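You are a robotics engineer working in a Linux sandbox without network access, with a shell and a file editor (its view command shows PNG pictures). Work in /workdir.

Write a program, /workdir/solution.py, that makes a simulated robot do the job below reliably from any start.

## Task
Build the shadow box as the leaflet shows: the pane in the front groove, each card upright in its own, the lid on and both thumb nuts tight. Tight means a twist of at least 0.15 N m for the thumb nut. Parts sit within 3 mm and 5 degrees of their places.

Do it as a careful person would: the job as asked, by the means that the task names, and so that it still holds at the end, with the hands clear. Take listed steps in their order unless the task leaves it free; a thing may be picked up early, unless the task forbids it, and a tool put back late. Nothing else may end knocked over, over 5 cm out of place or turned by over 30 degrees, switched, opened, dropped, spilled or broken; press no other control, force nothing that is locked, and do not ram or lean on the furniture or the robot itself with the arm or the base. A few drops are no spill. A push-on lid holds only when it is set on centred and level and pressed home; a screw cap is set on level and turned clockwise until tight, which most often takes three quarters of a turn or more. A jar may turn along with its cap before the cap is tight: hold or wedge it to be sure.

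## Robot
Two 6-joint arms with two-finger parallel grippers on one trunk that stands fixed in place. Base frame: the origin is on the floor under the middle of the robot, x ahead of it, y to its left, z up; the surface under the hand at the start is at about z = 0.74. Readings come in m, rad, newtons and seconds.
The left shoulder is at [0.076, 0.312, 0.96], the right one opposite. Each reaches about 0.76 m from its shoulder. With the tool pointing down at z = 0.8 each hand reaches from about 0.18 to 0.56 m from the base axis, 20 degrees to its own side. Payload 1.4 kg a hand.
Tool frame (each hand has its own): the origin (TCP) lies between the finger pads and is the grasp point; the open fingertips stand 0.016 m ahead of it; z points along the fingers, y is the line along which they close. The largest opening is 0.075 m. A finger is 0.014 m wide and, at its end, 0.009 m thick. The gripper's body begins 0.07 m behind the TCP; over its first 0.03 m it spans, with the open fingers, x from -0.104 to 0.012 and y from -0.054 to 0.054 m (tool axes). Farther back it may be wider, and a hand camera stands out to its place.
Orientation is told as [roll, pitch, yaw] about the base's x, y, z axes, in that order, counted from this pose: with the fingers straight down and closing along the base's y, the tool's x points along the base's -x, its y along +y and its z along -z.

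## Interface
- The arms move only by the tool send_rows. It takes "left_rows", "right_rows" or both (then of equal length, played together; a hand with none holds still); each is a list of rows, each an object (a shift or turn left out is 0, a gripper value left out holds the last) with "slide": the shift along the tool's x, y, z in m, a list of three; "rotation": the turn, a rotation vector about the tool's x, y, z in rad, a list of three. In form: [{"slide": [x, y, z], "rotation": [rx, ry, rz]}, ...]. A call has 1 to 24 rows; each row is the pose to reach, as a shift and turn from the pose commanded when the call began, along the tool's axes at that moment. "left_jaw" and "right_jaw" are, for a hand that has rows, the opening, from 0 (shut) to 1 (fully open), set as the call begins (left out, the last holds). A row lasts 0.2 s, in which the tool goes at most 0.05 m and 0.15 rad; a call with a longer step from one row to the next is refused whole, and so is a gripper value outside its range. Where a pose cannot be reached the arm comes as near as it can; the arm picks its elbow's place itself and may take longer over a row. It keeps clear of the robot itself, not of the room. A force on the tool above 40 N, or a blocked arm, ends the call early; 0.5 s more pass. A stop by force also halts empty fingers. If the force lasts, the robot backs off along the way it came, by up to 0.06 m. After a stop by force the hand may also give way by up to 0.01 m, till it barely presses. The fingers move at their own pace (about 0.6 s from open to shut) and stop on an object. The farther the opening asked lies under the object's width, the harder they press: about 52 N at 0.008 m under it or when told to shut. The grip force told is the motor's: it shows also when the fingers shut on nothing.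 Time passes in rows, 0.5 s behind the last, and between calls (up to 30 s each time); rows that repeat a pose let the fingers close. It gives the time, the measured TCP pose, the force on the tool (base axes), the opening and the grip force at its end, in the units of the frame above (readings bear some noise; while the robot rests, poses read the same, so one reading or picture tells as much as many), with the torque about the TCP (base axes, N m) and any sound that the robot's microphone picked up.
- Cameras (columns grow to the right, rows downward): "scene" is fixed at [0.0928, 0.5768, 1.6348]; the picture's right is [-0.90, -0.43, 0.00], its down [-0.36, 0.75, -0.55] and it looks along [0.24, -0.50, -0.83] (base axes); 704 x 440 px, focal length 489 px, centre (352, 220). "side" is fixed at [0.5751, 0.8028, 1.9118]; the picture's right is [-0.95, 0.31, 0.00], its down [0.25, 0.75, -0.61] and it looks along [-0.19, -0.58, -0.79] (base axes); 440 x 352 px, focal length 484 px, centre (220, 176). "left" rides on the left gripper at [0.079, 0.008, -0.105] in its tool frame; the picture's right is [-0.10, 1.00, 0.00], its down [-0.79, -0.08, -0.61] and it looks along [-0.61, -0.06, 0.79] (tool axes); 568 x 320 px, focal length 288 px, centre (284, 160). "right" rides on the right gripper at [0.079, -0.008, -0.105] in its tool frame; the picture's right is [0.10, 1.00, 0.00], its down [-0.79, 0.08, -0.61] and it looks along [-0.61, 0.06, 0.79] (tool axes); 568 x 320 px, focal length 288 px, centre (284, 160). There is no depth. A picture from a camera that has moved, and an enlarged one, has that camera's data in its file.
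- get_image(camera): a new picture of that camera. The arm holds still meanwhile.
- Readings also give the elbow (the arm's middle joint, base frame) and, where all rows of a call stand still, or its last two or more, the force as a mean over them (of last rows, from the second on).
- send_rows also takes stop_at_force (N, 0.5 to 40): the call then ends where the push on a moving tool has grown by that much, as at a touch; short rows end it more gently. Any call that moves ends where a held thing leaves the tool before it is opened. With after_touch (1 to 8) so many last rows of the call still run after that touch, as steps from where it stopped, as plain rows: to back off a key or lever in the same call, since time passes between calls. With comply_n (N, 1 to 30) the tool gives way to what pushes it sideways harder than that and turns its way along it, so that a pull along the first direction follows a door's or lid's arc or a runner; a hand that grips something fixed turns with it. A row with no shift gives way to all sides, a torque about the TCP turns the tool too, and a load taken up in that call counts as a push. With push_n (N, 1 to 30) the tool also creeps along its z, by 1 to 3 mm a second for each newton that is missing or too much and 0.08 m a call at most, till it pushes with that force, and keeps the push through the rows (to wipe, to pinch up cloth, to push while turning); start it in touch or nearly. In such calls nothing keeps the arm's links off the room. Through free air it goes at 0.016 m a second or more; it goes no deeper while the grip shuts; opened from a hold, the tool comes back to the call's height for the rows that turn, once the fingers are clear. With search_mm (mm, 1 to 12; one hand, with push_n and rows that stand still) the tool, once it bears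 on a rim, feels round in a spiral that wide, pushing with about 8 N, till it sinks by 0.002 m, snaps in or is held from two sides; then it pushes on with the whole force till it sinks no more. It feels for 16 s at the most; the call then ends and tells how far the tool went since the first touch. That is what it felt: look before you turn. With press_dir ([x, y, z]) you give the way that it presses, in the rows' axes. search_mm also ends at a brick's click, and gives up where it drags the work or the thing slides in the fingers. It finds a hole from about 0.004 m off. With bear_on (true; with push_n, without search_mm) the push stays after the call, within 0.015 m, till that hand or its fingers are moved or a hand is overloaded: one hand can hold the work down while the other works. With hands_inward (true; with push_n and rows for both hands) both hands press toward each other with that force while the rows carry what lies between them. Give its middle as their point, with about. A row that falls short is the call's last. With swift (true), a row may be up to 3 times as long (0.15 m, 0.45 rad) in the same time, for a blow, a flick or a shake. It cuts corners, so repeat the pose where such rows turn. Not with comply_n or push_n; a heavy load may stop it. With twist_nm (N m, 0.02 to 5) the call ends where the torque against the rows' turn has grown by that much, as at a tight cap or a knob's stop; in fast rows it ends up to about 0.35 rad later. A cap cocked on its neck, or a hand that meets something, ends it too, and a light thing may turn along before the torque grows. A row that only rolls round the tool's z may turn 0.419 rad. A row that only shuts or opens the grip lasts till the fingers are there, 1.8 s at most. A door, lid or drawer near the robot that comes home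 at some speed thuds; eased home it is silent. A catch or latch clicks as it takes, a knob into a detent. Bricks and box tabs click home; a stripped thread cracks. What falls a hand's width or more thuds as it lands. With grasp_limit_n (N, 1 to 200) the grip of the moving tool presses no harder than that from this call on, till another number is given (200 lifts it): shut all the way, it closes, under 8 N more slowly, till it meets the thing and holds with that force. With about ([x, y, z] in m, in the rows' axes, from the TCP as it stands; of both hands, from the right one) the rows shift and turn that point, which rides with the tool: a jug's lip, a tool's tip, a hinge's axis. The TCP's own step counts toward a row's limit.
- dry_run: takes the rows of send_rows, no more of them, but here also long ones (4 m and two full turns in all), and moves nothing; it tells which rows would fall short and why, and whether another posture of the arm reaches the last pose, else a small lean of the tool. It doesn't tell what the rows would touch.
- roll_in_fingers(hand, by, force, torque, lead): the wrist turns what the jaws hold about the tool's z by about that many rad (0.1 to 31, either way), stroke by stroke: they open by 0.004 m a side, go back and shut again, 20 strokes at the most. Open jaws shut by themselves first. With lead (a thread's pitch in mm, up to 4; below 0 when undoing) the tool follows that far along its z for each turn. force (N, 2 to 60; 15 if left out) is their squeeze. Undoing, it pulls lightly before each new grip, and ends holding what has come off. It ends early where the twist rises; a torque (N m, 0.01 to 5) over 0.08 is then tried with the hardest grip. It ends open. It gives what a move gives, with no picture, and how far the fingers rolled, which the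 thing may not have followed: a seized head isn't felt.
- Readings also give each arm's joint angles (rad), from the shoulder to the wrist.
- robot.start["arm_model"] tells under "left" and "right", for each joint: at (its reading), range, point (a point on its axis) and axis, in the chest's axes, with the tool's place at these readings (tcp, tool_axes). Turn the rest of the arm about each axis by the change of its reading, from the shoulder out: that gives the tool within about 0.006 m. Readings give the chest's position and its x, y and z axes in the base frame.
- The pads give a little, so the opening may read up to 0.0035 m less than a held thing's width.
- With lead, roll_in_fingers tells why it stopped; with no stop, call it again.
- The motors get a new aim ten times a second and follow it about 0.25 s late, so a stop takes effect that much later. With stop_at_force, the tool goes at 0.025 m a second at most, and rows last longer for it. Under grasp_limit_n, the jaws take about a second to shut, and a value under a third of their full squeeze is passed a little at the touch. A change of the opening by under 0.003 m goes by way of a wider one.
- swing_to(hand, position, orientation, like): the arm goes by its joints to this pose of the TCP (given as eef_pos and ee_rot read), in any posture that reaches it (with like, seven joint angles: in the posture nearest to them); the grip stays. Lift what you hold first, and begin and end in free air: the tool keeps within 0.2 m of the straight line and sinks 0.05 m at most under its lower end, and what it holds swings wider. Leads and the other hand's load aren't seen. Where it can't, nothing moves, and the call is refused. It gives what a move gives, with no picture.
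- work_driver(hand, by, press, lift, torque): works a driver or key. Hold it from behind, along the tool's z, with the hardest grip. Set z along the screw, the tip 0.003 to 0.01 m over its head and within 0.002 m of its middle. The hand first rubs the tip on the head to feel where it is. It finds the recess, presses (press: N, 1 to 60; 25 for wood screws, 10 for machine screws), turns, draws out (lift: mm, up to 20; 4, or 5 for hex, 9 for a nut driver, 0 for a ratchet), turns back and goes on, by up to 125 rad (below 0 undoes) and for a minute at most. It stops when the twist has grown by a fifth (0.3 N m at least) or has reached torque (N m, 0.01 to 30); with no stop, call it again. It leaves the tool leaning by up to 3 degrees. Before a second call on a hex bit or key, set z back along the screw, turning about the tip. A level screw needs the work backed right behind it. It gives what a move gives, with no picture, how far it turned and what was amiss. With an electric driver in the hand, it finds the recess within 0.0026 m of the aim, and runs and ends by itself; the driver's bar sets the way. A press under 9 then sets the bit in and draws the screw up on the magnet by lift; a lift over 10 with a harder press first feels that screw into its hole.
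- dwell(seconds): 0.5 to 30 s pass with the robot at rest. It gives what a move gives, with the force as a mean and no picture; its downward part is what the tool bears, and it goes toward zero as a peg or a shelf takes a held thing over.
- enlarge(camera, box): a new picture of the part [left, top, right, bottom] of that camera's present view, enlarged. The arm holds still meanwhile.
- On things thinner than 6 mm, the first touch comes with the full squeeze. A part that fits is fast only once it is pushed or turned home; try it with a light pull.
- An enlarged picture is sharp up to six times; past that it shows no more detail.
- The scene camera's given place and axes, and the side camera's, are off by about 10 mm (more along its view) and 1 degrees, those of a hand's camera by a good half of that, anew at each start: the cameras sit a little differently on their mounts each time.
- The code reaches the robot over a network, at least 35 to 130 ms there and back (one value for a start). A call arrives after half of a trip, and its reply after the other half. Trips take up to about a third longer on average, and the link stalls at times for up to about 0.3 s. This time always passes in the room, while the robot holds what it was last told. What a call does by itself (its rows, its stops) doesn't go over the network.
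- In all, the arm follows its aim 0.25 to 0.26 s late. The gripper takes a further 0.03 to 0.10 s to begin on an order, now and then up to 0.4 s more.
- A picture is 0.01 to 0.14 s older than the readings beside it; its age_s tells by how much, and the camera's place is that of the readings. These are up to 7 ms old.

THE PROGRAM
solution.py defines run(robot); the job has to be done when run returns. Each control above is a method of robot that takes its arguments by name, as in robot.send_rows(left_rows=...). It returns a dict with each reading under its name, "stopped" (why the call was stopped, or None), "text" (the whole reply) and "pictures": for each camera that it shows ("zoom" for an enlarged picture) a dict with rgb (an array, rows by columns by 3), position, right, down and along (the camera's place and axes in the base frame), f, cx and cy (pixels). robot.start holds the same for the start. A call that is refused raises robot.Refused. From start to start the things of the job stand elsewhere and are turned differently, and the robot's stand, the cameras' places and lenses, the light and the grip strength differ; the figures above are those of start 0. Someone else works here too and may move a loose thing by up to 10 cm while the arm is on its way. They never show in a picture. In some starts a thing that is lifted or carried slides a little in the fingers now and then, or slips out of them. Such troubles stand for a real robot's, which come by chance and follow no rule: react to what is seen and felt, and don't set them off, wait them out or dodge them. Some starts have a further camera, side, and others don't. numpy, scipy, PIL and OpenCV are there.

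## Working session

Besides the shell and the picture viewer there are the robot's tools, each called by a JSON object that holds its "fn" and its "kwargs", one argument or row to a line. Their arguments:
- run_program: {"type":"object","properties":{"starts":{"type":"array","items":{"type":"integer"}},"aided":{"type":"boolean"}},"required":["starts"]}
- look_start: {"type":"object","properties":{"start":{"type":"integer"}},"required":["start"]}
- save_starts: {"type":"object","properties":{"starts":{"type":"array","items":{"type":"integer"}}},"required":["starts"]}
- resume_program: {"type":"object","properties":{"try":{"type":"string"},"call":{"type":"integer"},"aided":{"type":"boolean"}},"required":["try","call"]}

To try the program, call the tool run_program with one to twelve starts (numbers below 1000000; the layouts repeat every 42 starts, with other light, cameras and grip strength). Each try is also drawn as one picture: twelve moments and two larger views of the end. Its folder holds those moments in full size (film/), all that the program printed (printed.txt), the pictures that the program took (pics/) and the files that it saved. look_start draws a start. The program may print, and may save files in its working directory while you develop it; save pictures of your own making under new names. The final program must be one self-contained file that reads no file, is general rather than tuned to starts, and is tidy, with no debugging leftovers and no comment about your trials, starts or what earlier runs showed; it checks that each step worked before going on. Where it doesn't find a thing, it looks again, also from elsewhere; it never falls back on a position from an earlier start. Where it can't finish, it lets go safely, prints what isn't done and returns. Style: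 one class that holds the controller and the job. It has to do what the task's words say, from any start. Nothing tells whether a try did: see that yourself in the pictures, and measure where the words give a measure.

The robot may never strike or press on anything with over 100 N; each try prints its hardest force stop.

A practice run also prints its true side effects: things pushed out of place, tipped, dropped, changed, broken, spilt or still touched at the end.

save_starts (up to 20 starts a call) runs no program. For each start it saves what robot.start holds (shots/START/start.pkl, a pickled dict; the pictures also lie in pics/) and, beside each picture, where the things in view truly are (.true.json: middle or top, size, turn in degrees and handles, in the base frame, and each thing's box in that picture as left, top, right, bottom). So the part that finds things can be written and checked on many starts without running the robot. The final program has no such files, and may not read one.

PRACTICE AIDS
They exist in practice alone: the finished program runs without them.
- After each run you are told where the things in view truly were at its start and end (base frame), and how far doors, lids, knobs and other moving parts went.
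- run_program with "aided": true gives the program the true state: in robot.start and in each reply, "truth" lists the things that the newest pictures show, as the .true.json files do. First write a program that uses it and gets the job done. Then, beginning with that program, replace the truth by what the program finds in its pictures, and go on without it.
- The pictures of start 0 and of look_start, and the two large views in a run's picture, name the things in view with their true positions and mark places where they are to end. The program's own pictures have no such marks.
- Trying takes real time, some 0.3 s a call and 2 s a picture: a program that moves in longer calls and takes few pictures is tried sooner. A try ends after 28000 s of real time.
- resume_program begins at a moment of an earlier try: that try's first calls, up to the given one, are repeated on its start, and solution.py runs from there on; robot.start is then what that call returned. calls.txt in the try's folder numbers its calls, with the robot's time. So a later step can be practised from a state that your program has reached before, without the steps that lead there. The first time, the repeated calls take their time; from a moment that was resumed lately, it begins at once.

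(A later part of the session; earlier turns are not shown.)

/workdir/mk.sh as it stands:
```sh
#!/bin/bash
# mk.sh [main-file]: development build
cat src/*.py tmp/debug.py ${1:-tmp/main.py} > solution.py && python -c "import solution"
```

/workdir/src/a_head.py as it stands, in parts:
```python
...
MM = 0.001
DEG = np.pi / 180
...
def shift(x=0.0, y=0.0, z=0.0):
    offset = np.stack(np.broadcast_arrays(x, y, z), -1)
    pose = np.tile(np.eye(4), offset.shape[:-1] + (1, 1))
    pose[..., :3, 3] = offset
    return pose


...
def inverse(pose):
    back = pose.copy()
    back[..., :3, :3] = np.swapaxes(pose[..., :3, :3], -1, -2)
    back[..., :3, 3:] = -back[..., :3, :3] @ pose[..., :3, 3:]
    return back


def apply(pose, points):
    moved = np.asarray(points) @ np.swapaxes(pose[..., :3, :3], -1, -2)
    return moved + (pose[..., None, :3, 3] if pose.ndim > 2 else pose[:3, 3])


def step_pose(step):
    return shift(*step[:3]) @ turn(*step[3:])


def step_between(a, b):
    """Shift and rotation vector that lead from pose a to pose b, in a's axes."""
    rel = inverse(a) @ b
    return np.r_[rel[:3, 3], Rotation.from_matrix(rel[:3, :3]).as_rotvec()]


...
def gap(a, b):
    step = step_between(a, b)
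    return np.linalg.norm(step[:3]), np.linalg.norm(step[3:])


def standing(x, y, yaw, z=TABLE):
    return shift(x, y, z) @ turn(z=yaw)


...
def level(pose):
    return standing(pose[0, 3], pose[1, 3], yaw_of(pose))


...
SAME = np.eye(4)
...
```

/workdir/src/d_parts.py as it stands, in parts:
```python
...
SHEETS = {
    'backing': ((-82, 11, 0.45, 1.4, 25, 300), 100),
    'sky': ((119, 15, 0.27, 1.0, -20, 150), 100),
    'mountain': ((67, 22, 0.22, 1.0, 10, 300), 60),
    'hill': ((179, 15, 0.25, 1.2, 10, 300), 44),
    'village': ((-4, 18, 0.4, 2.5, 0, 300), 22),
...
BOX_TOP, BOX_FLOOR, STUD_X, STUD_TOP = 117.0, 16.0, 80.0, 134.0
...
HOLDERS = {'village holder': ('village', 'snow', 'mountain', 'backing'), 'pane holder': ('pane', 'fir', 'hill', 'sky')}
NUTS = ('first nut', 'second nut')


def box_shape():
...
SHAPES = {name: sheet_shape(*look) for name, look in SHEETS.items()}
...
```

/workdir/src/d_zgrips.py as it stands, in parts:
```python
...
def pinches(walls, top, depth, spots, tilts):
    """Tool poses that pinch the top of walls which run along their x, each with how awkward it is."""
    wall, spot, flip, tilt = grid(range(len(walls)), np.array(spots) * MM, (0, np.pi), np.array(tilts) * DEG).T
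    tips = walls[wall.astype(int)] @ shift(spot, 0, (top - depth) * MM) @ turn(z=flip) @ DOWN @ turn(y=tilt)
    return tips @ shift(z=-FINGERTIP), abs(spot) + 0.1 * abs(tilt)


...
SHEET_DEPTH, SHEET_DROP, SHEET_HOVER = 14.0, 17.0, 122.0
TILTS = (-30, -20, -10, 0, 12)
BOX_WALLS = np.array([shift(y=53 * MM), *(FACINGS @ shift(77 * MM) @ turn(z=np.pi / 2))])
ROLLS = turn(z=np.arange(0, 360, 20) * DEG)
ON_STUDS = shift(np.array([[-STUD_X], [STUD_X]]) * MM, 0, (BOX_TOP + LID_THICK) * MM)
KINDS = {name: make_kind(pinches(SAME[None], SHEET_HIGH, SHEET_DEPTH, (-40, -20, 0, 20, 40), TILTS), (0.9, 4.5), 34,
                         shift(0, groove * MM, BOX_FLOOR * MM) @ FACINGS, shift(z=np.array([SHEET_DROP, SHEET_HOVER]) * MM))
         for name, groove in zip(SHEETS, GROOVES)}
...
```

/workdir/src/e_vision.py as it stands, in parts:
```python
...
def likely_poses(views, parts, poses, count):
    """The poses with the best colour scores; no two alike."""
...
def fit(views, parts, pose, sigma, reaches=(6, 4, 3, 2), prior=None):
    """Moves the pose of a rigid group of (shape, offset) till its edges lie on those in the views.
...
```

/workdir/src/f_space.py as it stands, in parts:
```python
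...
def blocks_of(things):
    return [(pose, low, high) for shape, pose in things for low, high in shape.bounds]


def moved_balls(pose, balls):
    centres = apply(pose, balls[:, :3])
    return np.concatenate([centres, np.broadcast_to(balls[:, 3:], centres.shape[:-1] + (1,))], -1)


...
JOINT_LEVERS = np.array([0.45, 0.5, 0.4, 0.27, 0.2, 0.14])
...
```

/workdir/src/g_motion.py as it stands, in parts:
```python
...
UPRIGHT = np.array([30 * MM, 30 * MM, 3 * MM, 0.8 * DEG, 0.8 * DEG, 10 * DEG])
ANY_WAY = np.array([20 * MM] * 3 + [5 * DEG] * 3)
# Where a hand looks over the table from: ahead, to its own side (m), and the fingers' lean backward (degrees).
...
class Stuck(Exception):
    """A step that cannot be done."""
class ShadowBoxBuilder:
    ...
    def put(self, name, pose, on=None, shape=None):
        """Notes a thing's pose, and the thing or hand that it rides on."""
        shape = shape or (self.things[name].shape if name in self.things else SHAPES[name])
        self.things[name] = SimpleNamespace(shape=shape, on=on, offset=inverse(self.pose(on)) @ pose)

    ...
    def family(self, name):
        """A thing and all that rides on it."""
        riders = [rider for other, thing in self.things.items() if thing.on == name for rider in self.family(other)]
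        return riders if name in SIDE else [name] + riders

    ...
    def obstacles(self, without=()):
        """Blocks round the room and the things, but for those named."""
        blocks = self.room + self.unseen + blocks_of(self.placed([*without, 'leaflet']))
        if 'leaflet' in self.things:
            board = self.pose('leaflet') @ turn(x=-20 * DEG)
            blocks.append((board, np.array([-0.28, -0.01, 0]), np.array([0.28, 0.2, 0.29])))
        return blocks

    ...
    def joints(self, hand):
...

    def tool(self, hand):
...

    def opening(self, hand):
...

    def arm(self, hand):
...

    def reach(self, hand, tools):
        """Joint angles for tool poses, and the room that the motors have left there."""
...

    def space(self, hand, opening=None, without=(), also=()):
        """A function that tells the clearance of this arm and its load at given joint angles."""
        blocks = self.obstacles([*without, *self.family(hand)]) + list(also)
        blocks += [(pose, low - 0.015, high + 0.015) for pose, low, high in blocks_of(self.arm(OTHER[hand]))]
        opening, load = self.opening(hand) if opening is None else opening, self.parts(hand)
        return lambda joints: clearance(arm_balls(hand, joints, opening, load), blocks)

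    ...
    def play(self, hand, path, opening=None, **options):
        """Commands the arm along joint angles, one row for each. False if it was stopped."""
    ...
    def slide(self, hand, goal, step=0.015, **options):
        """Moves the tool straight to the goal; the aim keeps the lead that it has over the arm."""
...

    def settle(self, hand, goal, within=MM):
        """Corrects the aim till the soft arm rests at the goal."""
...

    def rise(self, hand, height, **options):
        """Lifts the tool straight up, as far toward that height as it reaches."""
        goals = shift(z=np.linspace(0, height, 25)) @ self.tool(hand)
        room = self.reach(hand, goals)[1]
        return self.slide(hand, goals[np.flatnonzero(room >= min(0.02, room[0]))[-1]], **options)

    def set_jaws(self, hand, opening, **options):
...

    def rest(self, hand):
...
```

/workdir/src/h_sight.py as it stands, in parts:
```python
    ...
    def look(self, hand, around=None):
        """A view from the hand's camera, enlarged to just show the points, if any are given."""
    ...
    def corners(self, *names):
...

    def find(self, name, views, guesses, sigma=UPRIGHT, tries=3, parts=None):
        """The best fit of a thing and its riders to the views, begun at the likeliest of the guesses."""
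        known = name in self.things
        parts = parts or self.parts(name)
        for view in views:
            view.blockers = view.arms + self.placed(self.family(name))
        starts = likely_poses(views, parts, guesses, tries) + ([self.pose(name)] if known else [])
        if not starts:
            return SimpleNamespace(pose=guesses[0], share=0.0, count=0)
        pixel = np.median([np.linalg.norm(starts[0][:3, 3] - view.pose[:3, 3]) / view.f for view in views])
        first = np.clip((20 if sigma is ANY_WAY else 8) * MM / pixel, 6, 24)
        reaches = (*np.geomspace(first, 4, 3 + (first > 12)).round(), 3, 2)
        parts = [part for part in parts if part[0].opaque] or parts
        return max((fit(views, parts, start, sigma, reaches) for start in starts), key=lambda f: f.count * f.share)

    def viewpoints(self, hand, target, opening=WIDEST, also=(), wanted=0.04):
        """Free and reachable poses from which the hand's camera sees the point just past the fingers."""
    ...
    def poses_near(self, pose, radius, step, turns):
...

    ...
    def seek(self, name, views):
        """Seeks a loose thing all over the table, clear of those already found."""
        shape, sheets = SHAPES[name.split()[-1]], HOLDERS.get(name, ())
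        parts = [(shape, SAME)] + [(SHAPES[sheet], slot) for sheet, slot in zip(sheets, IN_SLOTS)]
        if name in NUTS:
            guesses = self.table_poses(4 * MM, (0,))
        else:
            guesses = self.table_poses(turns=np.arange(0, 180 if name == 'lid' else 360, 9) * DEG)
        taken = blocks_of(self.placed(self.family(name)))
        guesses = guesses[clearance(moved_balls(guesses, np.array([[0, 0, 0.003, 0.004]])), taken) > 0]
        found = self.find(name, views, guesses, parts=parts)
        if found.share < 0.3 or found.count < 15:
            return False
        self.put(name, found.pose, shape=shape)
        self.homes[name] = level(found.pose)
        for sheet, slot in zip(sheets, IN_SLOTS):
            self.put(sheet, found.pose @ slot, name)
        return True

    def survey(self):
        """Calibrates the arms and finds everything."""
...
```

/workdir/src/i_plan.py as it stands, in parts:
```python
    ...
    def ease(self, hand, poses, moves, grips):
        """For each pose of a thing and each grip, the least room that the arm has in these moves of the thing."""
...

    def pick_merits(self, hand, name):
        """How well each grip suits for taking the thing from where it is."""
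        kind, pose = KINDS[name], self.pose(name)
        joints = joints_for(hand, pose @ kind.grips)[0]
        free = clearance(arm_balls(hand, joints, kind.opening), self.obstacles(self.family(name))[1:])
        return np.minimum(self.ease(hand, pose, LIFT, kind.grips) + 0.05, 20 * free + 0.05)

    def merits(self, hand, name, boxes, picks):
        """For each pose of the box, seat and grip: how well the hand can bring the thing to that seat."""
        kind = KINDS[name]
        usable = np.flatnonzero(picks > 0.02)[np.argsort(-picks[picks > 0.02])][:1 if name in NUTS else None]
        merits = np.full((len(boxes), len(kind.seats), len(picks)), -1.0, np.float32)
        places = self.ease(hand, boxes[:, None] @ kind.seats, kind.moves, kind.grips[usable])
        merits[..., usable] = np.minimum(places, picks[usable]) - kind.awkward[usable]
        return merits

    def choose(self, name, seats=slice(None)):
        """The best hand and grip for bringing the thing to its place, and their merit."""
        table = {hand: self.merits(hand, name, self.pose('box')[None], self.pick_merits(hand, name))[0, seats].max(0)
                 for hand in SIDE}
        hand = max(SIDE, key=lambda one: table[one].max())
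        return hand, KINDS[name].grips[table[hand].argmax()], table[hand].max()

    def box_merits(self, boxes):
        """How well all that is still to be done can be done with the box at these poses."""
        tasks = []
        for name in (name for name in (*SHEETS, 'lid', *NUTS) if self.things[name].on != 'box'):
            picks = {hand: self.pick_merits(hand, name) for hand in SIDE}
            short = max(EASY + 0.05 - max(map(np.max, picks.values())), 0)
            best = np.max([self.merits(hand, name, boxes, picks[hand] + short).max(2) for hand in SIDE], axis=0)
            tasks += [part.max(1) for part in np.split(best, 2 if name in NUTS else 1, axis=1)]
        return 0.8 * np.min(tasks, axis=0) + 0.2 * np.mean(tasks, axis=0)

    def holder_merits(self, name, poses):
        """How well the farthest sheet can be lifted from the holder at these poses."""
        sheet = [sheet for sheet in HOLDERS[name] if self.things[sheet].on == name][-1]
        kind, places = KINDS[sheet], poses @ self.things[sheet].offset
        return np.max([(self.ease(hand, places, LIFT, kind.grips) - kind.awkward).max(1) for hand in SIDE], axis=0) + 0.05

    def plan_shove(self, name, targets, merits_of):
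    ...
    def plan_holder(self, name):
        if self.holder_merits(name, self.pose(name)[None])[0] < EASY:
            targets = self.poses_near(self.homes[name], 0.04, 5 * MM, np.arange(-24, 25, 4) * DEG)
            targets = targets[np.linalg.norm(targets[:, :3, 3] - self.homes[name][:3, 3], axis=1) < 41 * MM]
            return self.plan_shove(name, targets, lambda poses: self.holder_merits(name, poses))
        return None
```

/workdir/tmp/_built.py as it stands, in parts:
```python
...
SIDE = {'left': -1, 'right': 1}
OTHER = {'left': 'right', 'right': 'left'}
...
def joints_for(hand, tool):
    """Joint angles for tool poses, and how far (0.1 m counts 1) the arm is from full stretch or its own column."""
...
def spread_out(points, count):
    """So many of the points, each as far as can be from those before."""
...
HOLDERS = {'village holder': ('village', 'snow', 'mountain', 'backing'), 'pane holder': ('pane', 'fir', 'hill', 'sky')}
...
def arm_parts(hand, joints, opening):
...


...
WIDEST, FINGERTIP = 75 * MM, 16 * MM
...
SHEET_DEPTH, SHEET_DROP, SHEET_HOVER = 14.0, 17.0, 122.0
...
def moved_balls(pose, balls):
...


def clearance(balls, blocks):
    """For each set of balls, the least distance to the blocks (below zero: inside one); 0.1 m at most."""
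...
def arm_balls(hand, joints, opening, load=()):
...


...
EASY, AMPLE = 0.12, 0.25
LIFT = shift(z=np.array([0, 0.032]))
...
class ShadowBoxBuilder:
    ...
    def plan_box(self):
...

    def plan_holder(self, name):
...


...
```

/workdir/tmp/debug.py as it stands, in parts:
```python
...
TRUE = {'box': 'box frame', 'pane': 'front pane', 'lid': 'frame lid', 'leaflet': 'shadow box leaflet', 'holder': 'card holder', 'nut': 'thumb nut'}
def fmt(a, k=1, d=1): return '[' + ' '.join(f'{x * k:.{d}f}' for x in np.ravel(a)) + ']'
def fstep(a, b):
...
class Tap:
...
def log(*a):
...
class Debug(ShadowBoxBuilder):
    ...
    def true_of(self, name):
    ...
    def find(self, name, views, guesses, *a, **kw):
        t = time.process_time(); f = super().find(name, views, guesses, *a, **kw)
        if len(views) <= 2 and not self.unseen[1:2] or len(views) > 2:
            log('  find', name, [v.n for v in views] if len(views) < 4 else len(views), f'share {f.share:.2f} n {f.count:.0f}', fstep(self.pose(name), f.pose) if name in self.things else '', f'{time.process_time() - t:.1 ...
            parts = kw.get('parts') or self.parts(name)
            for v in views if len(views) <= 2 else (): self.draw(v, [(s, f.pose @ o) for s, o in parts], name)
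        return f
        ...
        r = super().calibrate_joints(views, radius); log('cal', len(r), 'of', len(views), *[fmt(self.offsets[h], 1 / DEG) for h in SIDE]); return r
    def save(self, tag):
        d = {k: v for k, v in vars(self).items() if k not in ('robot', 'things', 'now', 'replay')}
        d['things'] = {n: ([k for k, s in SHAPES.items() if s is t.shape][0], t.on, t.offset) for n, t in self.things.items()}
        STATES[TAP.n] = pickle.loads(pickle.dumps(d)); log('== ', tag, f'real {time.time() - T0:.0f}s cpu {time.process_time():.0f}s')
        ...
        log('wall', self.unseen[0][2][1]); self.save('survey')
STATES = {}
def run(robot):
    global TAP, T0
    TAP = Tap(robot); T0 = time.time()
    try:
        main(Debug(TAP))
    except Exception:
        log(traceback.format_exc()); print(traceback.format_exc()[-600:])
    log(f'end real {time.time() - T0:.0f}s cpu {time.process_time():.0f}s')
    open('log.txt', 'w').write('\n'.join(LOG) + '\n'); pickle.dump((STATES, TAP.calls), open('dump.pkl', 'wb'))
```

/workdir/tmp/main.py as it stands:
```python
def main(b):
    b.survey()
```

```bash
cd /workdir && python - <<'EOF'
def sub(path, a, b, n=1):
    s = open(path).read(); assert a in s, (path, a); open(path, 'w').write(s.replace(a, b, n))
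s=open('src/i_plan.py').read()
i,j=s.index('    def pick_merits'),s.index('    def holder_merits')
s=s[:i]+'''    def pick_merits(self, hand, name):
        """How well each grip suits for taking the thing when its turn has come, the box aside."""
        kind, pose = KINDS[name], self.pose(name)
        balls = arm_balls(hand, joints_for(hand, pose @ kind.grips)[0], kind.opening)
        free = clearance(balls, self.obstacles([*self.family('box'), *STEPS[:STEPS.index(name) + 1]])[1:])
        return np.minimum(self.ease(hand, pose, LIFT, kind.grips), 20 * free) + 0.05

    def merits(self, hand, name, boxes, picks):
        """For each pose of the box, seat and grip: how well the hand can bring the thing to that seat."""
        kind, usable = KINDS[name], np.flatnonzero(picks > 0.02)
        balls = arm_balls(hand, joints_for(hand, self.pose(name) @ kind.grips[usable])[0], kind.opening)
        in_box = moved_balls(inverse(boxes), balls.reshape(-1, 4)).reshape(len(boxes), *balls.shape)
        taking = np.minimum(picks[usable], 20 * clearance(in_box, [BOX_BLOCK]) + 0.05)
        grips = kind.grips[:1] if name in NUTS else kind.grips[usable]
        placing = self.ease(hand, boxes[:, None] @ kind.seats, kind.moves, grips)
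        merits = np.full((len(boxes), len(kind.seats), len(picks)), -1.0, np.float32)
        merits[..., usable] = np.minimum(placing, taking[:, None]) - kind.awkward[usable]
        return merits

    def choose(self, name, seats=slice(None)):
        """The best hand and grip for bringing the thing to its place, and their merit."""
        table = {hand: self.merits(hand, name, self.pose('box')[None], self.pick_merits(hand, name))[0, seats].max(0)
                 for hand in SIDE}
        hand = max(SIDE, key=lambda one: table[one].max())
        return hand, KINDS[name].grips[table[hand].argmax()], table[hand].max()

    def box_merits(self, boxes):
        """How well all that is still to be done can be done with the box at these poses."""
        tasks = {}
        for name in (name for name in STEPS if self.things[name].on != 'box'):
            picks = {hand: self.pick_merits(hand, name) for hand in SIDE}
            short = max(EASY + 0.05 - max(map(np.max, picks.values())), 0)
            best = np.max([self.merits(hand, name, boxes, picks[hand] + short).max(2) for hand in SIDE], axis=0)
            tasks[name] = best.reshape(len(boxes), 2, -1).max(2)
        nuts = [tasks.pop(name) for name in NUTS if name in tasks]
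        merits = [task.max(1) for task in tasks.values()] + [np.minimum(nuts[0], nuts[-1][:, ::-1]).max(1)]
        return 0.8 * np.min(merits, axis=0) + 0.2 * np.mean(merits, axis=0)

'''+s[j:]
s=s.replace("self.homes[name], 0.04, 5 * MM, np.arange(-24, 25, 4) * DEG)","self.homes[name], 0.044, 5.5 * MM, np.linspace(-25, 25, 11) * DEG)").replace("< 41 * MM","< 44.5 * MM")
open('src/i_plan.py','w').write(s)
sub('src/d_parts.py', "NUTS = ('first nut', 'second nut')\n", "NUTS = ('first nut', 'second nut')\nSTEPS = (*SHEETS, 'lid', *NUTS)\n")
sub('src/d_zgrips.py', "TILTS = (-30, -20, -10, 0, 12)\n", "TILTS = (-42, -30, -20, -10, 0, 12)\nBOX_BLOCK = SAME, SHAPES['box'].low, SHAPES['box'].high + [0, 0, (STUD_TOP - BOX_TOP) * MM]\n")
sub('src/d_zgrips.py', "(-40, -20, 0, 20, 40)", "(-50, -25, 0, 25, 50)")
sub('src/d_zgrips.py', "abs(spot) + 0.1 * abs(tilt)", "20 * spot ** 2 + 0.17 * tilt ** 2")
EOF
export OMP_NUM_THREADS=1; (python tmp/p1.py 0 1 2 3 4 5 6 7 8 9 > tmp/l1.txt 2>&1 &  sleep 1; python tmp/p1.py 10 11 12 13 14 15 16 17 18 19 > tmp/l2.txt 2>&1; wait); cat tmp/l1.txt tmp/l2.txt
```

```text
0 box [0.474 0.015]128 [-0.29] [0.29] [0.30]
    box left [0.474 0.015]128 -> [0.420 0.040]90 grip [3 53 108]
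     back:l0.23 sky:r0.20 moun:l0.23 hill:r0.20 vill:l0.20 fir:r0.19 snow:l0.20 pane:r0.16 lid:l0.21 firs:l0.24 seco:r0.15 8s
1 box [0.434 -0.051]159 [-0.10] [0.29] [0.30]
    box right [0.434 -0.051]159 -> [0.260 -0.000]120 grip [77 0 108]
     back:l0.23 sky:r0.24 moun:l0.24 hill:r0.24 vill:l0.24 fir:r0.24 snow:l0.24 pane:r0.24 lid:l0.24 firs:r0.25 seco:r0.25 19s
2 box [0.364 -0.155]22 [-0.27] [0.15] [-0.06]
    pane holder right [0.529 -0.324]-81 -> [0.512 -0.319]-66 grip [-0 -24 102]
    box right [0.364 -0.155]22 -> [0.360 -0.160]-15 grip [-77 0 108]
     back:l0.13 sky:r0.22 moun:l0.16 hill:r0.24 vill:r0.20 fir:r0.24 snow:l0.13 pane:r0.24 lid:r0.25 firs:r0.25 seco:r0.08 6s
3 box [0.556 -0.142]-8 [-0.61] [0.08] [0.28]
    village holder left [0.512 0.088]-86 -> [0.512 0.110]-61 grip [-0 -72 102]
    box right [0.556 -0.142]-8 -> [0.460 -0.100]-45 grip [-77 0 108]
     back:l0.17 sky:r0.13 moun:l0.18 hill:r0.17 vill:l0.18 fir:r0.24 snow:l0.18 pane:r0.24 lid:r0.24 firs:r0.15 seco:r0.25 8s
4 box [0.442 -0.026]91 [0.09] [-0.67] [-0.23]
    village holder left [0.571 0.200]-97 -> [0.527 0.195]-72 grip [-0 -72 102]
    pane holder right [0.540 -0.270]-78 -> [0.502 -0.287]-68 grip [-0 -24 102]
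     back:l0.17 sky:r0.22 moun:l0.20 hill:r0.20 vill:l0.19 fir:r0.20 snow:l0.16 pane:r0.16 lid:l0.23 firs:r0.25 seco:r0.25 3s
5 box [0.413 -0.094]-140 [-0.05] [-0.71] [0.06]
    village holder left [0.570 0.089]-96 -> [0.553 0.051]-121 grip [0 -72 102]
    pane holder right [0.550 -0.329]-67 -> [0.517 -0.329]-67 grip [-0 -72 102]
    box right [0.413 -0.094]-140 -> [0.380 -0.080]-105 grip [77 -0 108]
     back:r0.15 sky:r0.20 moun:r0.16 hill:r0.24 vill:r0.18 fir:r0.24 snow:r0.16 pane:r0.24 lid:l0.23 firs:r0.25 seco:r0.25 9s
6 box [0.373 -0.029]-172 [0.02] [0.25] [0.22]
    box right [0.373 -0.029]-172 -> [0.340 -0.040]165 grip [77 0 108]
     back:l0.20 sky:r0.21 moun:l0.23 hill:r0.23 vill:l0.23 fir:r0.23 snow:l0.23 pane:r0.23 lid:l0.24 firs:l0.25 seco:r0.25 8s
7 box [0.414 -0.076]107 [0.05] [0.26] [-0.07]
    pane holder right [0.506 -0.316]-96 -> [0.473 -0.327]-116 grip [0 -24 102]
    box right [0.414 -0.076]107 -> [0.340 -0.080]105 grip [-77 0 108]
     back:l0.22 sky:r0.24 moun:l0.23 hill:r0.24 vill:l0.23 fir:r0.24 snow:l0.22 pane:r0.20 lid:l0.24 firs:r0.25 seco:r0.20 11s
8 box [0.464 -0.136]59 [-0.37] [0.28] [0.29]
    box right [0.464 -0.136]59 -> [0.280 -0.100]90 grip [-77 0 108]
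     back:l0.23 sky:r0.24 moun:l0.23 hill:r0.24 vill:r0.23 fir:r0.24 snow:l0.23 pane:r0.24 lid:r0.25 firs:r0.25 seco:r0.25 11s
9 box [0.363 -0.102]6 [0.08] [0.25] [0.26]
    box right [0.363 -0.102]6 -> [0.360 -0.080]-30 grip [-77 0 108]
     back:l0.20 sky:r0.20 moun:l0.23 hill:r0.23 vill:l0.22 fir:r0.23 snow:l0.22 pane:r0.23 lid:l0.24 firs:r0.25 seco:r0.25 5s
10 box [0.434 -0.131]-179 [-0.24] [0.21] [0.17]
    box right [0.434 -0.131]-179 -> [0.400 -0.100]150 grip [77 0 108]
     back:l0.16 sky:r0.16 moun:l0.20 hill:r0.23 vill:l0.20 fir:r0.22 snow:l0.20 pane:r0.20 lid:r0.23 firs:r0.25 seco:r0.25 10s
11 box [0.472 0.048]174 [-0.41] [-0.07] [0.24]
    village holder left [0.506 0.244]-94 -> [0.462 0.244]-84 grip [0 24 102]
    box left [0.472 0.048]174 -> [0.420 0.040]-90 grip [77 -3 108]
     back:l0.20 sky:r0.13 moun:l0.20 hill:r0.15 vill:l0.21 fir:r0.20 snow:l0.23 pane:r0.20 lid:l0.16 firs:l0.25 seco:r0.13 8s
12 box [0.318 -0.064]-8 [0.07] [0.25] [0.30]
    box right [0.318 -0.064]-8 -> [0.320 -0.060]-30 grip [-77 0 108]
     back:l0.22 sky:r0.24 moun:l0.23 hill:r0.24 vill:l0.23 fir:r0.24 snow:l0.23 pane:r0.24 lid:l0.18 firs:l-1.00 seco:r0.25 12s
13 box [0.381 -0.111]-9 [0.04] [0.29] [0.30]
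    box right [0.381 -0.111]-9 -> [0.360 -0.080]-75 grip [-77 0 108]
     back:l0.22 sky:r0.22 moun:l0.22 hill:r0.24 vill:l0.23 fir:r0.24 snow:l0.23 pane:r0.24 lid:l0.22 firs:r0.25 seco:r0.25 13s
14 box [0.307 -0.120]-174 [-0.14] [0.29] [0.30]
    box right [0.307 -0.120]-174 -> [0.300 -0.100]165 grip [-77 0 108]
     back:l0.20 sky:r0.24 moun:l0.20 hill:r0.24 vill:r0.22 fir:r0.24 snow:l0.22 pane:r0.23 lid:r0.18 firs:l-1.00 seco:r0.25 18s
15 box [0.441 -0.037]-5 [-0.22] [0.13] [0.21]
    box right [0.441 -0.037]-5 -> [0.380 -0.060]-15 grip [-77 0 108]
     back:l0.13 sky:r0.15 moun:l0.23 hill:r0.23 vill:l0.22 fir:r0.24 snow:l0.20 pane:r0.24 lid:l0.23 firs:r0.25 seco:r0.25 9s
16 box [0.294 -0.062]164 [0.23] [0.30] [0.30]
     back:l0.23 sky:r0.24 moun:l0.23 hill:r0.24 vill:l0.23 fir:r0.24 snow:l0.23 pane:r0.24 lid:r0.25 firs:r0.25 seco:r0.25 1s
17 box [0.315 -0.081]-15 [0.13] [0.16] [0.29]
     back:r0.11 sky:r0.23 moun:l0.23 hill:r0.24 vill:l0.22 fir:r0.24 snow:l0.20 pane:r0.24 lid:l0.18 firs:r0.17 seco:r0.25 1s
18 box [0.301 -0.090]14 [0.18] [0.29] [0.30]
     back:l0.17 sky:r0.24 moun:r0.20 hill:r0.24 vill:r0.23 fir:r0.25 snow:r0.23 pane:r0.25 lid:r0.23 firs:r0.25 seco:r0.25 1s
19 box [0.326 -0.064]90 [0.08] [-0.29] [0.06]
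    village holder left [0.526 0.136]-97 -> [0.488 0.153]-72 grip [-0 -72 102]
    pane holder right [0.515 -0.255]-99 -> [0.471 -0.255]-99 grip [-0 24 102]
    box right [0.326 -0.064]90 -> [0.320 -0.060]105 grip [-77 0 108]
     back:l0.23 sky:r0.24 moun:l0.23 hill:r0.24 vill:l0.23 fir:r0.24 snow:l0.23 pane:r0.24 lid:l0.24 firs:r0.25 seco:r0.25 11s
```

```bash
cd /workdir && cat > src/j_job.py <<'EOF'

    # ------------------------------------------------------------ taking and placing

    def locate(self, name, views):
        """Corrects the pose of a thing that stands on the table; seeks it anew if it is not there."""
        found = self.find(name, views, self.pose(name)[None], tries=0)
        if not trusted(found):
            found = self.find(name, views, self.poses_near(level(self.pose(name)), 0.12, 6 * MM, np.arange(-40, 41, 8) * DEG))
        if trusted(found):
            self.put(name, found.pose)
        return trusted(found)

    def keep_out(self, hand, tools, opening):
        """Blocks round the arm at these tool poses."""
        arms = [part for joints in joints_for(hand, np.array(tools))[0] for part in arm_parts(hand, joints, opening)]
        return padded(blocks_of(arms))

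    def make_way(self, hand, tools):
        """Takes the other arm aside if it is near where this one has to go."""
        other = OTHER[hand]
        if clearance(arm_balls(other, self.joints(other), WIDEST), self.keep_out(hand, tools, WIDEST)) < 0.03:
            self.rest(other)

    def grasp(self, hand, name, grip):
        """Looks at the thing from just above it, and grips it. False if the hand does not hold it then."""
        kind, stand, expected = KINDS[name], self.things[name].on or name, self.pose(name)
        self.travel(hand, self.raised(hand, expected @ grip, 0.055), kind.opening)
        if not self.locate(stand, [self.look(hand)]) or gap(expected, self.pose(name))[0] > 0.02:
            return False
        goal = self.pose(name) @ grip
        self.settle(hand, shift(z=0.024) @ goal, 1.5 * MM)
        if self.slide(hand, goal, stop_at_force=12) and self.settle(hand, goal):
            self.set_jaws(hand, 0)
            if kind.widths[0] < self.opening(hand) < kind.widths[1]:
                off = step_between(self.tool(hand), goal) * [1, 0, 1, 0, 1, 0]
                self.put(name, self.tool(hand) @ step_pose(off) @ inverse(grip), hand)
                return True
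            self.set_jaws(hand, kind.opening)
        self.rise(hand, 0.055)
        return False

    def shove(self, name, plan):
        """Slides the box or a holder over the table to where the plan wants it."""
        hand, grip, target = plan
        self.make_way(hand, [self.pose(name) @ grip, target @ grip])
        if not self.grasp(hand, name, grip):
            return
        lift = shift(z=12 * MM * (name == 'box'))
        self.slide(hand, lift @ self.tool(hand), 0.006)
        self.slide(hand, lift @ target @ grip, 0.008)
        self.slide(hand, target @ grip, 0.006)
        self.settle(hand, target @ grip, 2 * MM)
        self.put(name, level(self.pose(name)))
        self.set_jaws(hand, KINDS[name].opening)
        self.rise(hand, 0.07)
        self.locate(name, [self.look(hand)])

    def arrange(self):
        """Brings the far sheets and the box within easy reach."""
        for _ in range(4):
            plans = 0
            for name in (*HOLDERS, 'box'):
                plan = self.plan_box() if name == 'box' else self.plan_holder(name)
                if plan:
                    self.shove(name, plan)
                    plans += 1
            if not plans:
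                return

    def best_seat(self, hand, name, grip, seats=slice(None)):
        kind = KINDS[name]
        rooms = [self.reach(hand, self.pose('box') @ kind.seats[seats] @ move @ grip)[1] for move in kind.moves]
        return kind.seats[seats][np.min(rooms, axis=0).argmax()]

    def watch(self, hand, name, grip, seat):
        """Sends the other hand to where its camera will show the thing going to its seat."""
        other, tools = OTHER[hand], self.pose('box') @ seat @ KINDS[name].moves @ grip
        target = apply(self.pose('box'), [seat[0, 3] / 2, seat[1, 3] / 2, 0.12])
        options = self.viewpoints(other, target, also=self.keep_out(hand, [*tools, self.pose(name) @ grip], 0.02))
        marks = apply(tools[-1] @ inverse(grip), spread_out(self.things[name].shape.points, 16))
        eyes = (options.tools @ self.mount[other])[:, None, None, :3, 3]
        lines = marks[:, None] + (eyes - marks[:, None]) * np.linspace(0.03, 0.7, 20)[:, None]
        worker = blocks_of(arm_parts(hand, joints_for(hand, tools[-1])[0], KINDS[name].widths[0]))
        seen = (clearance(np.concatenate([lines, 0 * lines[..., :1]], -1), worker) > 0).mean(1)
        face_on = np.minimum(abs(options.sight @ tools[-1][:3, 1]), 0.6)
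        way = np.linalg.norm((options.joints - self.joints(other)) * JOINT_LEVERS, axis=1)
        best = np.argmax(seen + face_on - 2 * abs(options.distance - 0.33) - 0.3 * way)
        self.travel(other, options.tools[best], WIDEST)

    def align(self, hand, name):
        """Measures the box, and how the hand holds the thing, with both hands' cameras."""
        far, near = self.look(OTHER[hand], self.corners('box', name)), self.look(hand)
        if not self.locate('box', [far]):
            return False
        seen = self.pose('box')
        found = self.find('box', [near], seen[None], BETWEEN_HANDS, 0)
        if trusted(found):
            self.put('box', found.pose)
            far.pose = found.pose @ inverse(seen) @ far.pose
        held = self.find(hand, [far, near], self.tool(hand)[None], IN_FINGERS, 0)
        if trusted(held):
            self.put(name, held.pose @ self.things[name].offset, hand)
        return trusted(held)

    def over(self, name, seat, height):
        """The tool pose that holds the thing so many mm above its seat."""
        return self.pose('box') @ seat @ shift(z=height * MM) @ inverse(self.things[name].offset)

    def fetch(self, name, seats=slice(None)):
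        """Brings the thing to just above the box, watched by the other hand. Gives the hand and the seat."""
        for _ in range(4):
            hand, grip, merit = self.choose(name, seats)
            if merit < -0.05:
                raise Stuck(f'the {name} or its place is out of reach')
            seat = self.best_seat(hand, name, grip, seats)
            self.watch(hand, name, grip, seat)
            if self.grasp(hand, name, grip):
                self.rise(hand, 0.13)
                hover = self.pose('box') @ seat @ KINDS[name].moves[-1] @ grip
                self.travel(hand, self.raised(hand, hover, 0.012), step=0.025)
                self.play(hand, [self.aim[hand] + self.offsets[hand]])
                return hand, seat
        raise Stuck(f'the {name} could not be picked up')

    def insert(self, name):
        hand, seat = self.fetch(name)
        for height in (105, 90, 55, SHEET_DROP):
            self.align(hand, name)
            goal = self.over(name, seat, height)
            self.slide(hand, goal, 0.006, stop_at_force=12)
            if height > 100:
                self.settle(hand, goal)
        self.set_jaws(hand, 16 * MM)
        self.put(name, self.pose('box') @ seat, 'box')
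        self.rise(hand, 0.06)
EOF
python - <<'EOF'
def sub(path, a, b, n=1):
    s = open(path).read(); assert a in s, (path, a); open(path, 'w').write(s.replace(a, b, n))
sub('src/g_motion.py', '''    def rise(self, hand, height, **options):
        """Lifts the tool straight up, as far toward that height as it reaches."""
        goals = shift(z=np.linspace(0, height, 25)) @ self.tool(hand)
        room = self.reach(hand, goals)[1]
        return self.slide(hand, goals[np.flatnonzero(room >= min(0.02, room[0]))[-1]], **options)
''', '''    def raised(self, hand, tool, height):
        """The tool pose lifted straight up, as far toward that height as the arm reaches."""
        goals = shift(z=np.linspace(0, height, 25)) @ tool
        room = self.reach(hand, goals)[1]
        return goals[np.flatnonzero(room >= min(0.06, room[0]))[-1]]

    def rise(self, hand, height, **options):
        return self.slide(hand, self.raised(hand, self.tool(hand), height), **options)
''')
sub('src/g_motion.py', "[(pose, low - 0.015, high + 0.015) for pose, low, high in blocks_of(self.arm(OTHER[hand]))]", "padded(blocks_of(self.arm(OTHER[hand])))")
sub('src/f_space.py', "def moved_balls", '''def padded(blocks):
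    return [(pose, low - 0.015, high + 0.015) for pose, low, high in blocks]


def moved_balls''')
sub('src/g_motion.py', "ANY_WAY = ", """BETWEEN_HANDS = np.array([3 * MM] * 3 + [1 * DEG] * 3)
IN_FINGERS = np.array([6 * MM, 0.4 * MM, 6 * MM, 0.7 * DEG, 6 * DEG, 0.7 * DEG])
ANY_WAY = """)
sub('src/h_sight.py', "        known = name in self.things\n", "        known = name in self.things or name in SIDE\n")
sub('src/h_sight.py', "starts = likely_poses(views, parts, guesses, tries) + (", "starts = (likely_poses(views, parts, guesses, tries) if tries else []) + (")
sub('src/h_sight.py', "        return max((fit(views, parts, start, sigma, reaches) for start in starts), key=lambda f: f.count * f.share)",
 """        fits = [fit(views, parts, start, sigma, reaches, level(start) if sigma is UPRIGHT else start) for start in starts]
        return max(fits, key=lambda found: found.count * found.share)""")
sub('src/h_sight.py', "        if found.share < 0.3 or found.count < 15:\n", "        if not trusted(found):\n")
open('src/e_vision.py', 'a').write('''

def trusted(found):
    return found.share > 0.3 and found.count > 15
''')
s=open('tmp/debug.py').read()
s=s.replace("fstep(self.pose(name), f.pose) if name in self.things else ''", "fstep(self.pose(name), f.pose) if name in self.things or name in SIDE else ''")
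s=s.replace("    def save(self, tag):", '''    def slide(self, hand, goal, *a, **kw):
        t0 = self.tool(hand); r = super().slide(hand, goal, *a, **kw)
        if VERBOSE: log('    slide', hand[0], fmt(goal[:3, 3] - t0[:3, 3], 1e3), 'left', fstep(self.tool(hand), goal), 'F', fmt(self.now[hand + '_ft_force']), f'w {self.opening(hand) * 1e3:.1f}')
        return r
    def travel(self, hand, goal, *a, **kw):
        r = super().travel(hand, goal, *a, **kw)
        if len(self.unseen) < 3: log('    travel', hand[0], fmt(goal[:3, 3], 1, 3), 'left', fmt(goal[:3, 3] - self.tool(hand)[:3, 3], 1e3), f'room {self.reach(hand, goal)[1]:.2f} free {self.space(hand)(self.joints(hand)) * 1e3:.0f} w {self.opening(hand) * 1e3:.1f}')
        return r
    def grasp(self, hand, name, grip):
        log('GRASP', name, hand, fmt(grip[:3, 3], 1e3, 0), f'tilt {np.degrees(np.arcsin(grip[2, 0])):.0f}'); r = super().grasp(hand, name, grip); log('  grasped', r, f'w {self.opening(hand) * 1e3:.1f}'); return r
    def shove(self, name, plan):
        log('SHOVE', name, fstep(level(self.pose(name)), plan[2])); super().shove(name, plan); log('  shoved, off', fstep(plan[2], self.pose(name)), self.true_of(name))
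    def align(self, hand, name):
        r = super().align(hand, name); k = KINDS[name]
        seat = min(k.seats, key=lambda s: sum(gap(self.pose('box') @ s, self.pose(name)) * np.array([1, .05])))
        tb = [t for t in TAP.truth if t['name'] == 'box frame']; tn = [t for t in TAP.truth if t['name'] == TRUE.get(name.split()[-1], name + ' card')]; tr = ''
        if tb and tn:
            tn = min(tn, key=lambda t: np.linalg.norm(t['centre'] - self.pose(name)[:3, 3])); B = standing(*tb[0]['centre'][:2], tb[0]['yaw'] * DEG) @ seat
            sh = self.things[name].shape; mid = (sh.low + sh.high) / 2
            tr = 'mid believed ' + fmt(apply(inverse(self.pose('box') @ seat) @ self.pose(name), mid) - mid, 1e3) + ' true ' + fmt(apply(inverse(B), tn['centre']) - mid, 1e3) + f" tilt {tn['tilt']}"
        log('  ALIGN', r, fstep(self.pose('box') @ seat, self.pose(name)), tr); return r
    def save(self, tag):''')
s=s.replace("STATES = {}", "STATES = {}; VERBOSE = True")
s=s.replace("    TAP = Tap(robot); T0 = time.time()\n", "    TAP = Tap(robot); T0 = time.time(); pickle.dump(dict(robot.start), open('start.pkl', 'wb'))\n")
open('tmp/debug.py','w').write(s)
open('tmp/main.py','w').write('''def main(b):
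    b.survey(); b.arrange(); b.save('arranged')
    for n in list(SHEETS)[:3]:
        b.insert(n); b.save(n)
''')
EOF
./mk.sh
```

```text
(no output)
```

{"fn": "run_program", "kwargs": {
  "starts": [16,19],
  "aided": true
}}

```text
start 16: the program ran to its end; ended at 228 s after 130 calls; force stops 0; side effects: none; picture: runs/010_start16/film.png
truly, at the start (base frame, m): box frame middle [0.294, -0.062, 0.808], turned 164.0 degrees; front pane middle [0.342, -0.267, 0.796], turned -119.0 degrees; snow card middle [0.449, 0.21, 0.796], turned -126.0 degrees; fir card middle [0.384, -0.29, 0.796], turned -119.0 degrees; village card middle [0.41, 0.238, 0.796], turned -126.0 degrees; hill card middle [0.426, -0.314, 0.796], turned -119.0 degrees; mountain card middle [0.488, 0.182, 0.796], turned -126.0 degrees; sky card middle [0.468, -0.337, 0.796], turned -119.0 degrees; backing card middle [0.527, 0.154, 0.796], turned -126.0 degrees; frame lid middle [0.278, 0.138, 0.753], turned -98.0 degrees; thumb nut middle [0.231, -0.211, 0.747], turned 86.0 degrees; thumb nut middle [0.21, -0.331, 0.747], turned 153.0 degrees; card holder middle [0.405, -0.302, 0.754], turned -119.0 degrees; card holder middle [0.469, 0.196, 0.754], turned -126.0 degrees; shadow box leaflet middle [0.697, -0.145, 0.873], turned -97.0 degrees
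truly, at the end (base frame, m): box frame middle [0.294, -0.062, 0.808], turned 164.0 degrees; front pane middle [0.342, -0.267, 0.796], turned -119.0 degrees; snow card middle [0.45, 0.209, 0.796], turned -126.0 degrees; fir card middle [0.384, -0.29, 0.796], turned -119.0 degrees; village card middle [0.411, 0.237, 0.796], turned -126.0 degrees; hill card middle [0.426, -0.314, 0.796], turned -119.0 degrees; mountain card middle [0.289, -0.08, 0.808], turned 164.0 degrees; sky card middle [0.285, -0.091, 0.808], turned 164.0 degrees; backing card middle [0.281, -0.102, 0.808], turned 164.0 degrees; frame lid middle [0.278, 0.138, 0.753], turned -98.0 degrees; thumb nut middle [0.21, -0.331, 0.747], turned 153.0 degrees; card holder middle [0.405, -0.302, 0.754], turned -119.0 degrees; card holder middle [0.469, 0.195, 0.754], turned -126.0 degrees; shadow box leaflet middle [0.697, -0.145, 0.873], turned -97.0 degrees
truly, parts that move: red mailer right inner wall turns from 90 (shut) to 0 (open) degrees: -0 at the start, -0 to -0 on the way, -0 at the end

start 19: the program ran to its end; ended at 275 s after 180 calls; force stops 0; side effects: none; picture: runs/010_start19/film.png
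truly, at the start (base frame, m): box frame middle [0.326, -0.064, 0.808], turned 90.0 degrees; front pane middle [0.443, -0.244, 0.796], turned -99.0 degrees; snow card middle [0.503, 0.139, 0.796], turned -97.0 degrees; fir card middle [0.491, -0.251, 0.796], turned -99.0 degrees; village card middle [0.455, 0.145, 0.796], turned -97.0 degrees; hill card middle [0.538, -0.259, 0.796], turned -99.0 degrees; mountain card middle [0.55, 0.133, 0.796], turned -97.0 degrees; sky card middle [0.585, -0.267, 0.796], turned -99.0 degrees; backing card middle [0.598, 0.128, 0.796], turned -97.0 degrees; frame lid middle [0.32, 0.207, 0.753], turned -95.0 degrees; thumb nut middle [0.349, -0.209, 0.747], turned 47.0 degrees; thumb nut middle [0.329, -0.299, 0.747], turned 85.0 degrees; ribbon reel middle [0.335, 0.505, 0.749], turned -80.0 degrees; card holder middle [0.514, -0.255, 0.754], turned -99.0 degrees; red mailer right inner wall middle [0.343, 0.635, 0.741], turned to -0.0 degrees (shut 90.0, open 0.0); red mailer right wall top middle [0.343, 0.665, 0.741], turned to -0.0 degrees (shut 90.0, open 0.0)
truly, at the end (base frame, m): box frame middle [0.326, -0.064, 0.808], turned 90.0 degrees; front pane middle [0.437, -0.234, 0.796], turned -108.0 degrees; snow card middle [0.478, 0.147, 0.796], turned -86.0 degrees; fir card middle [0.482, -0.248, 0.796], turned -109.0 degrees; village card middle [0.43, 0.143, 0.796], turned -86.0 degrees; hill card middle [0.528, -0.263, 0.796], turned -108.0 degrees; mountain card middle [0.308, -0.065, 0.808], turned -90.0 degrees; sky card middle [0.296, -0.065, 0.808], turned -90.0 degrees; backing card middle [0.283, -0.064, 0.808], turned -90.0 degrees; frame lid middle [0.32, 0.207, 0.753], turned -95.0 degrees; thumb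 nut middle [0.349, -0.209, 0.747], turned 47.0 degrees; thumb nut middle [0.329, -0.299, 0.747], turned 85.0 degrees; card holder middle [0.505, -0.256, 0.754], turned -109.0 degrees; card holder middle [0.501, 0.147, 0.754], turned -86.0 degrees; shadow box leaflet middle [0.747, -0.004, 0.873], turned -86.0 degrees
truly, parts that move: red mailer right inner wall turns from 90 (shut) to 0 (open) degrees: -0 at the start, -0 to -0 on the way, -0 at the end; red mailer right wall top turns from 90 (shut) to 0 (open) degrees: -0 at the start, -0 to -0 on the way, -0 at the end
```

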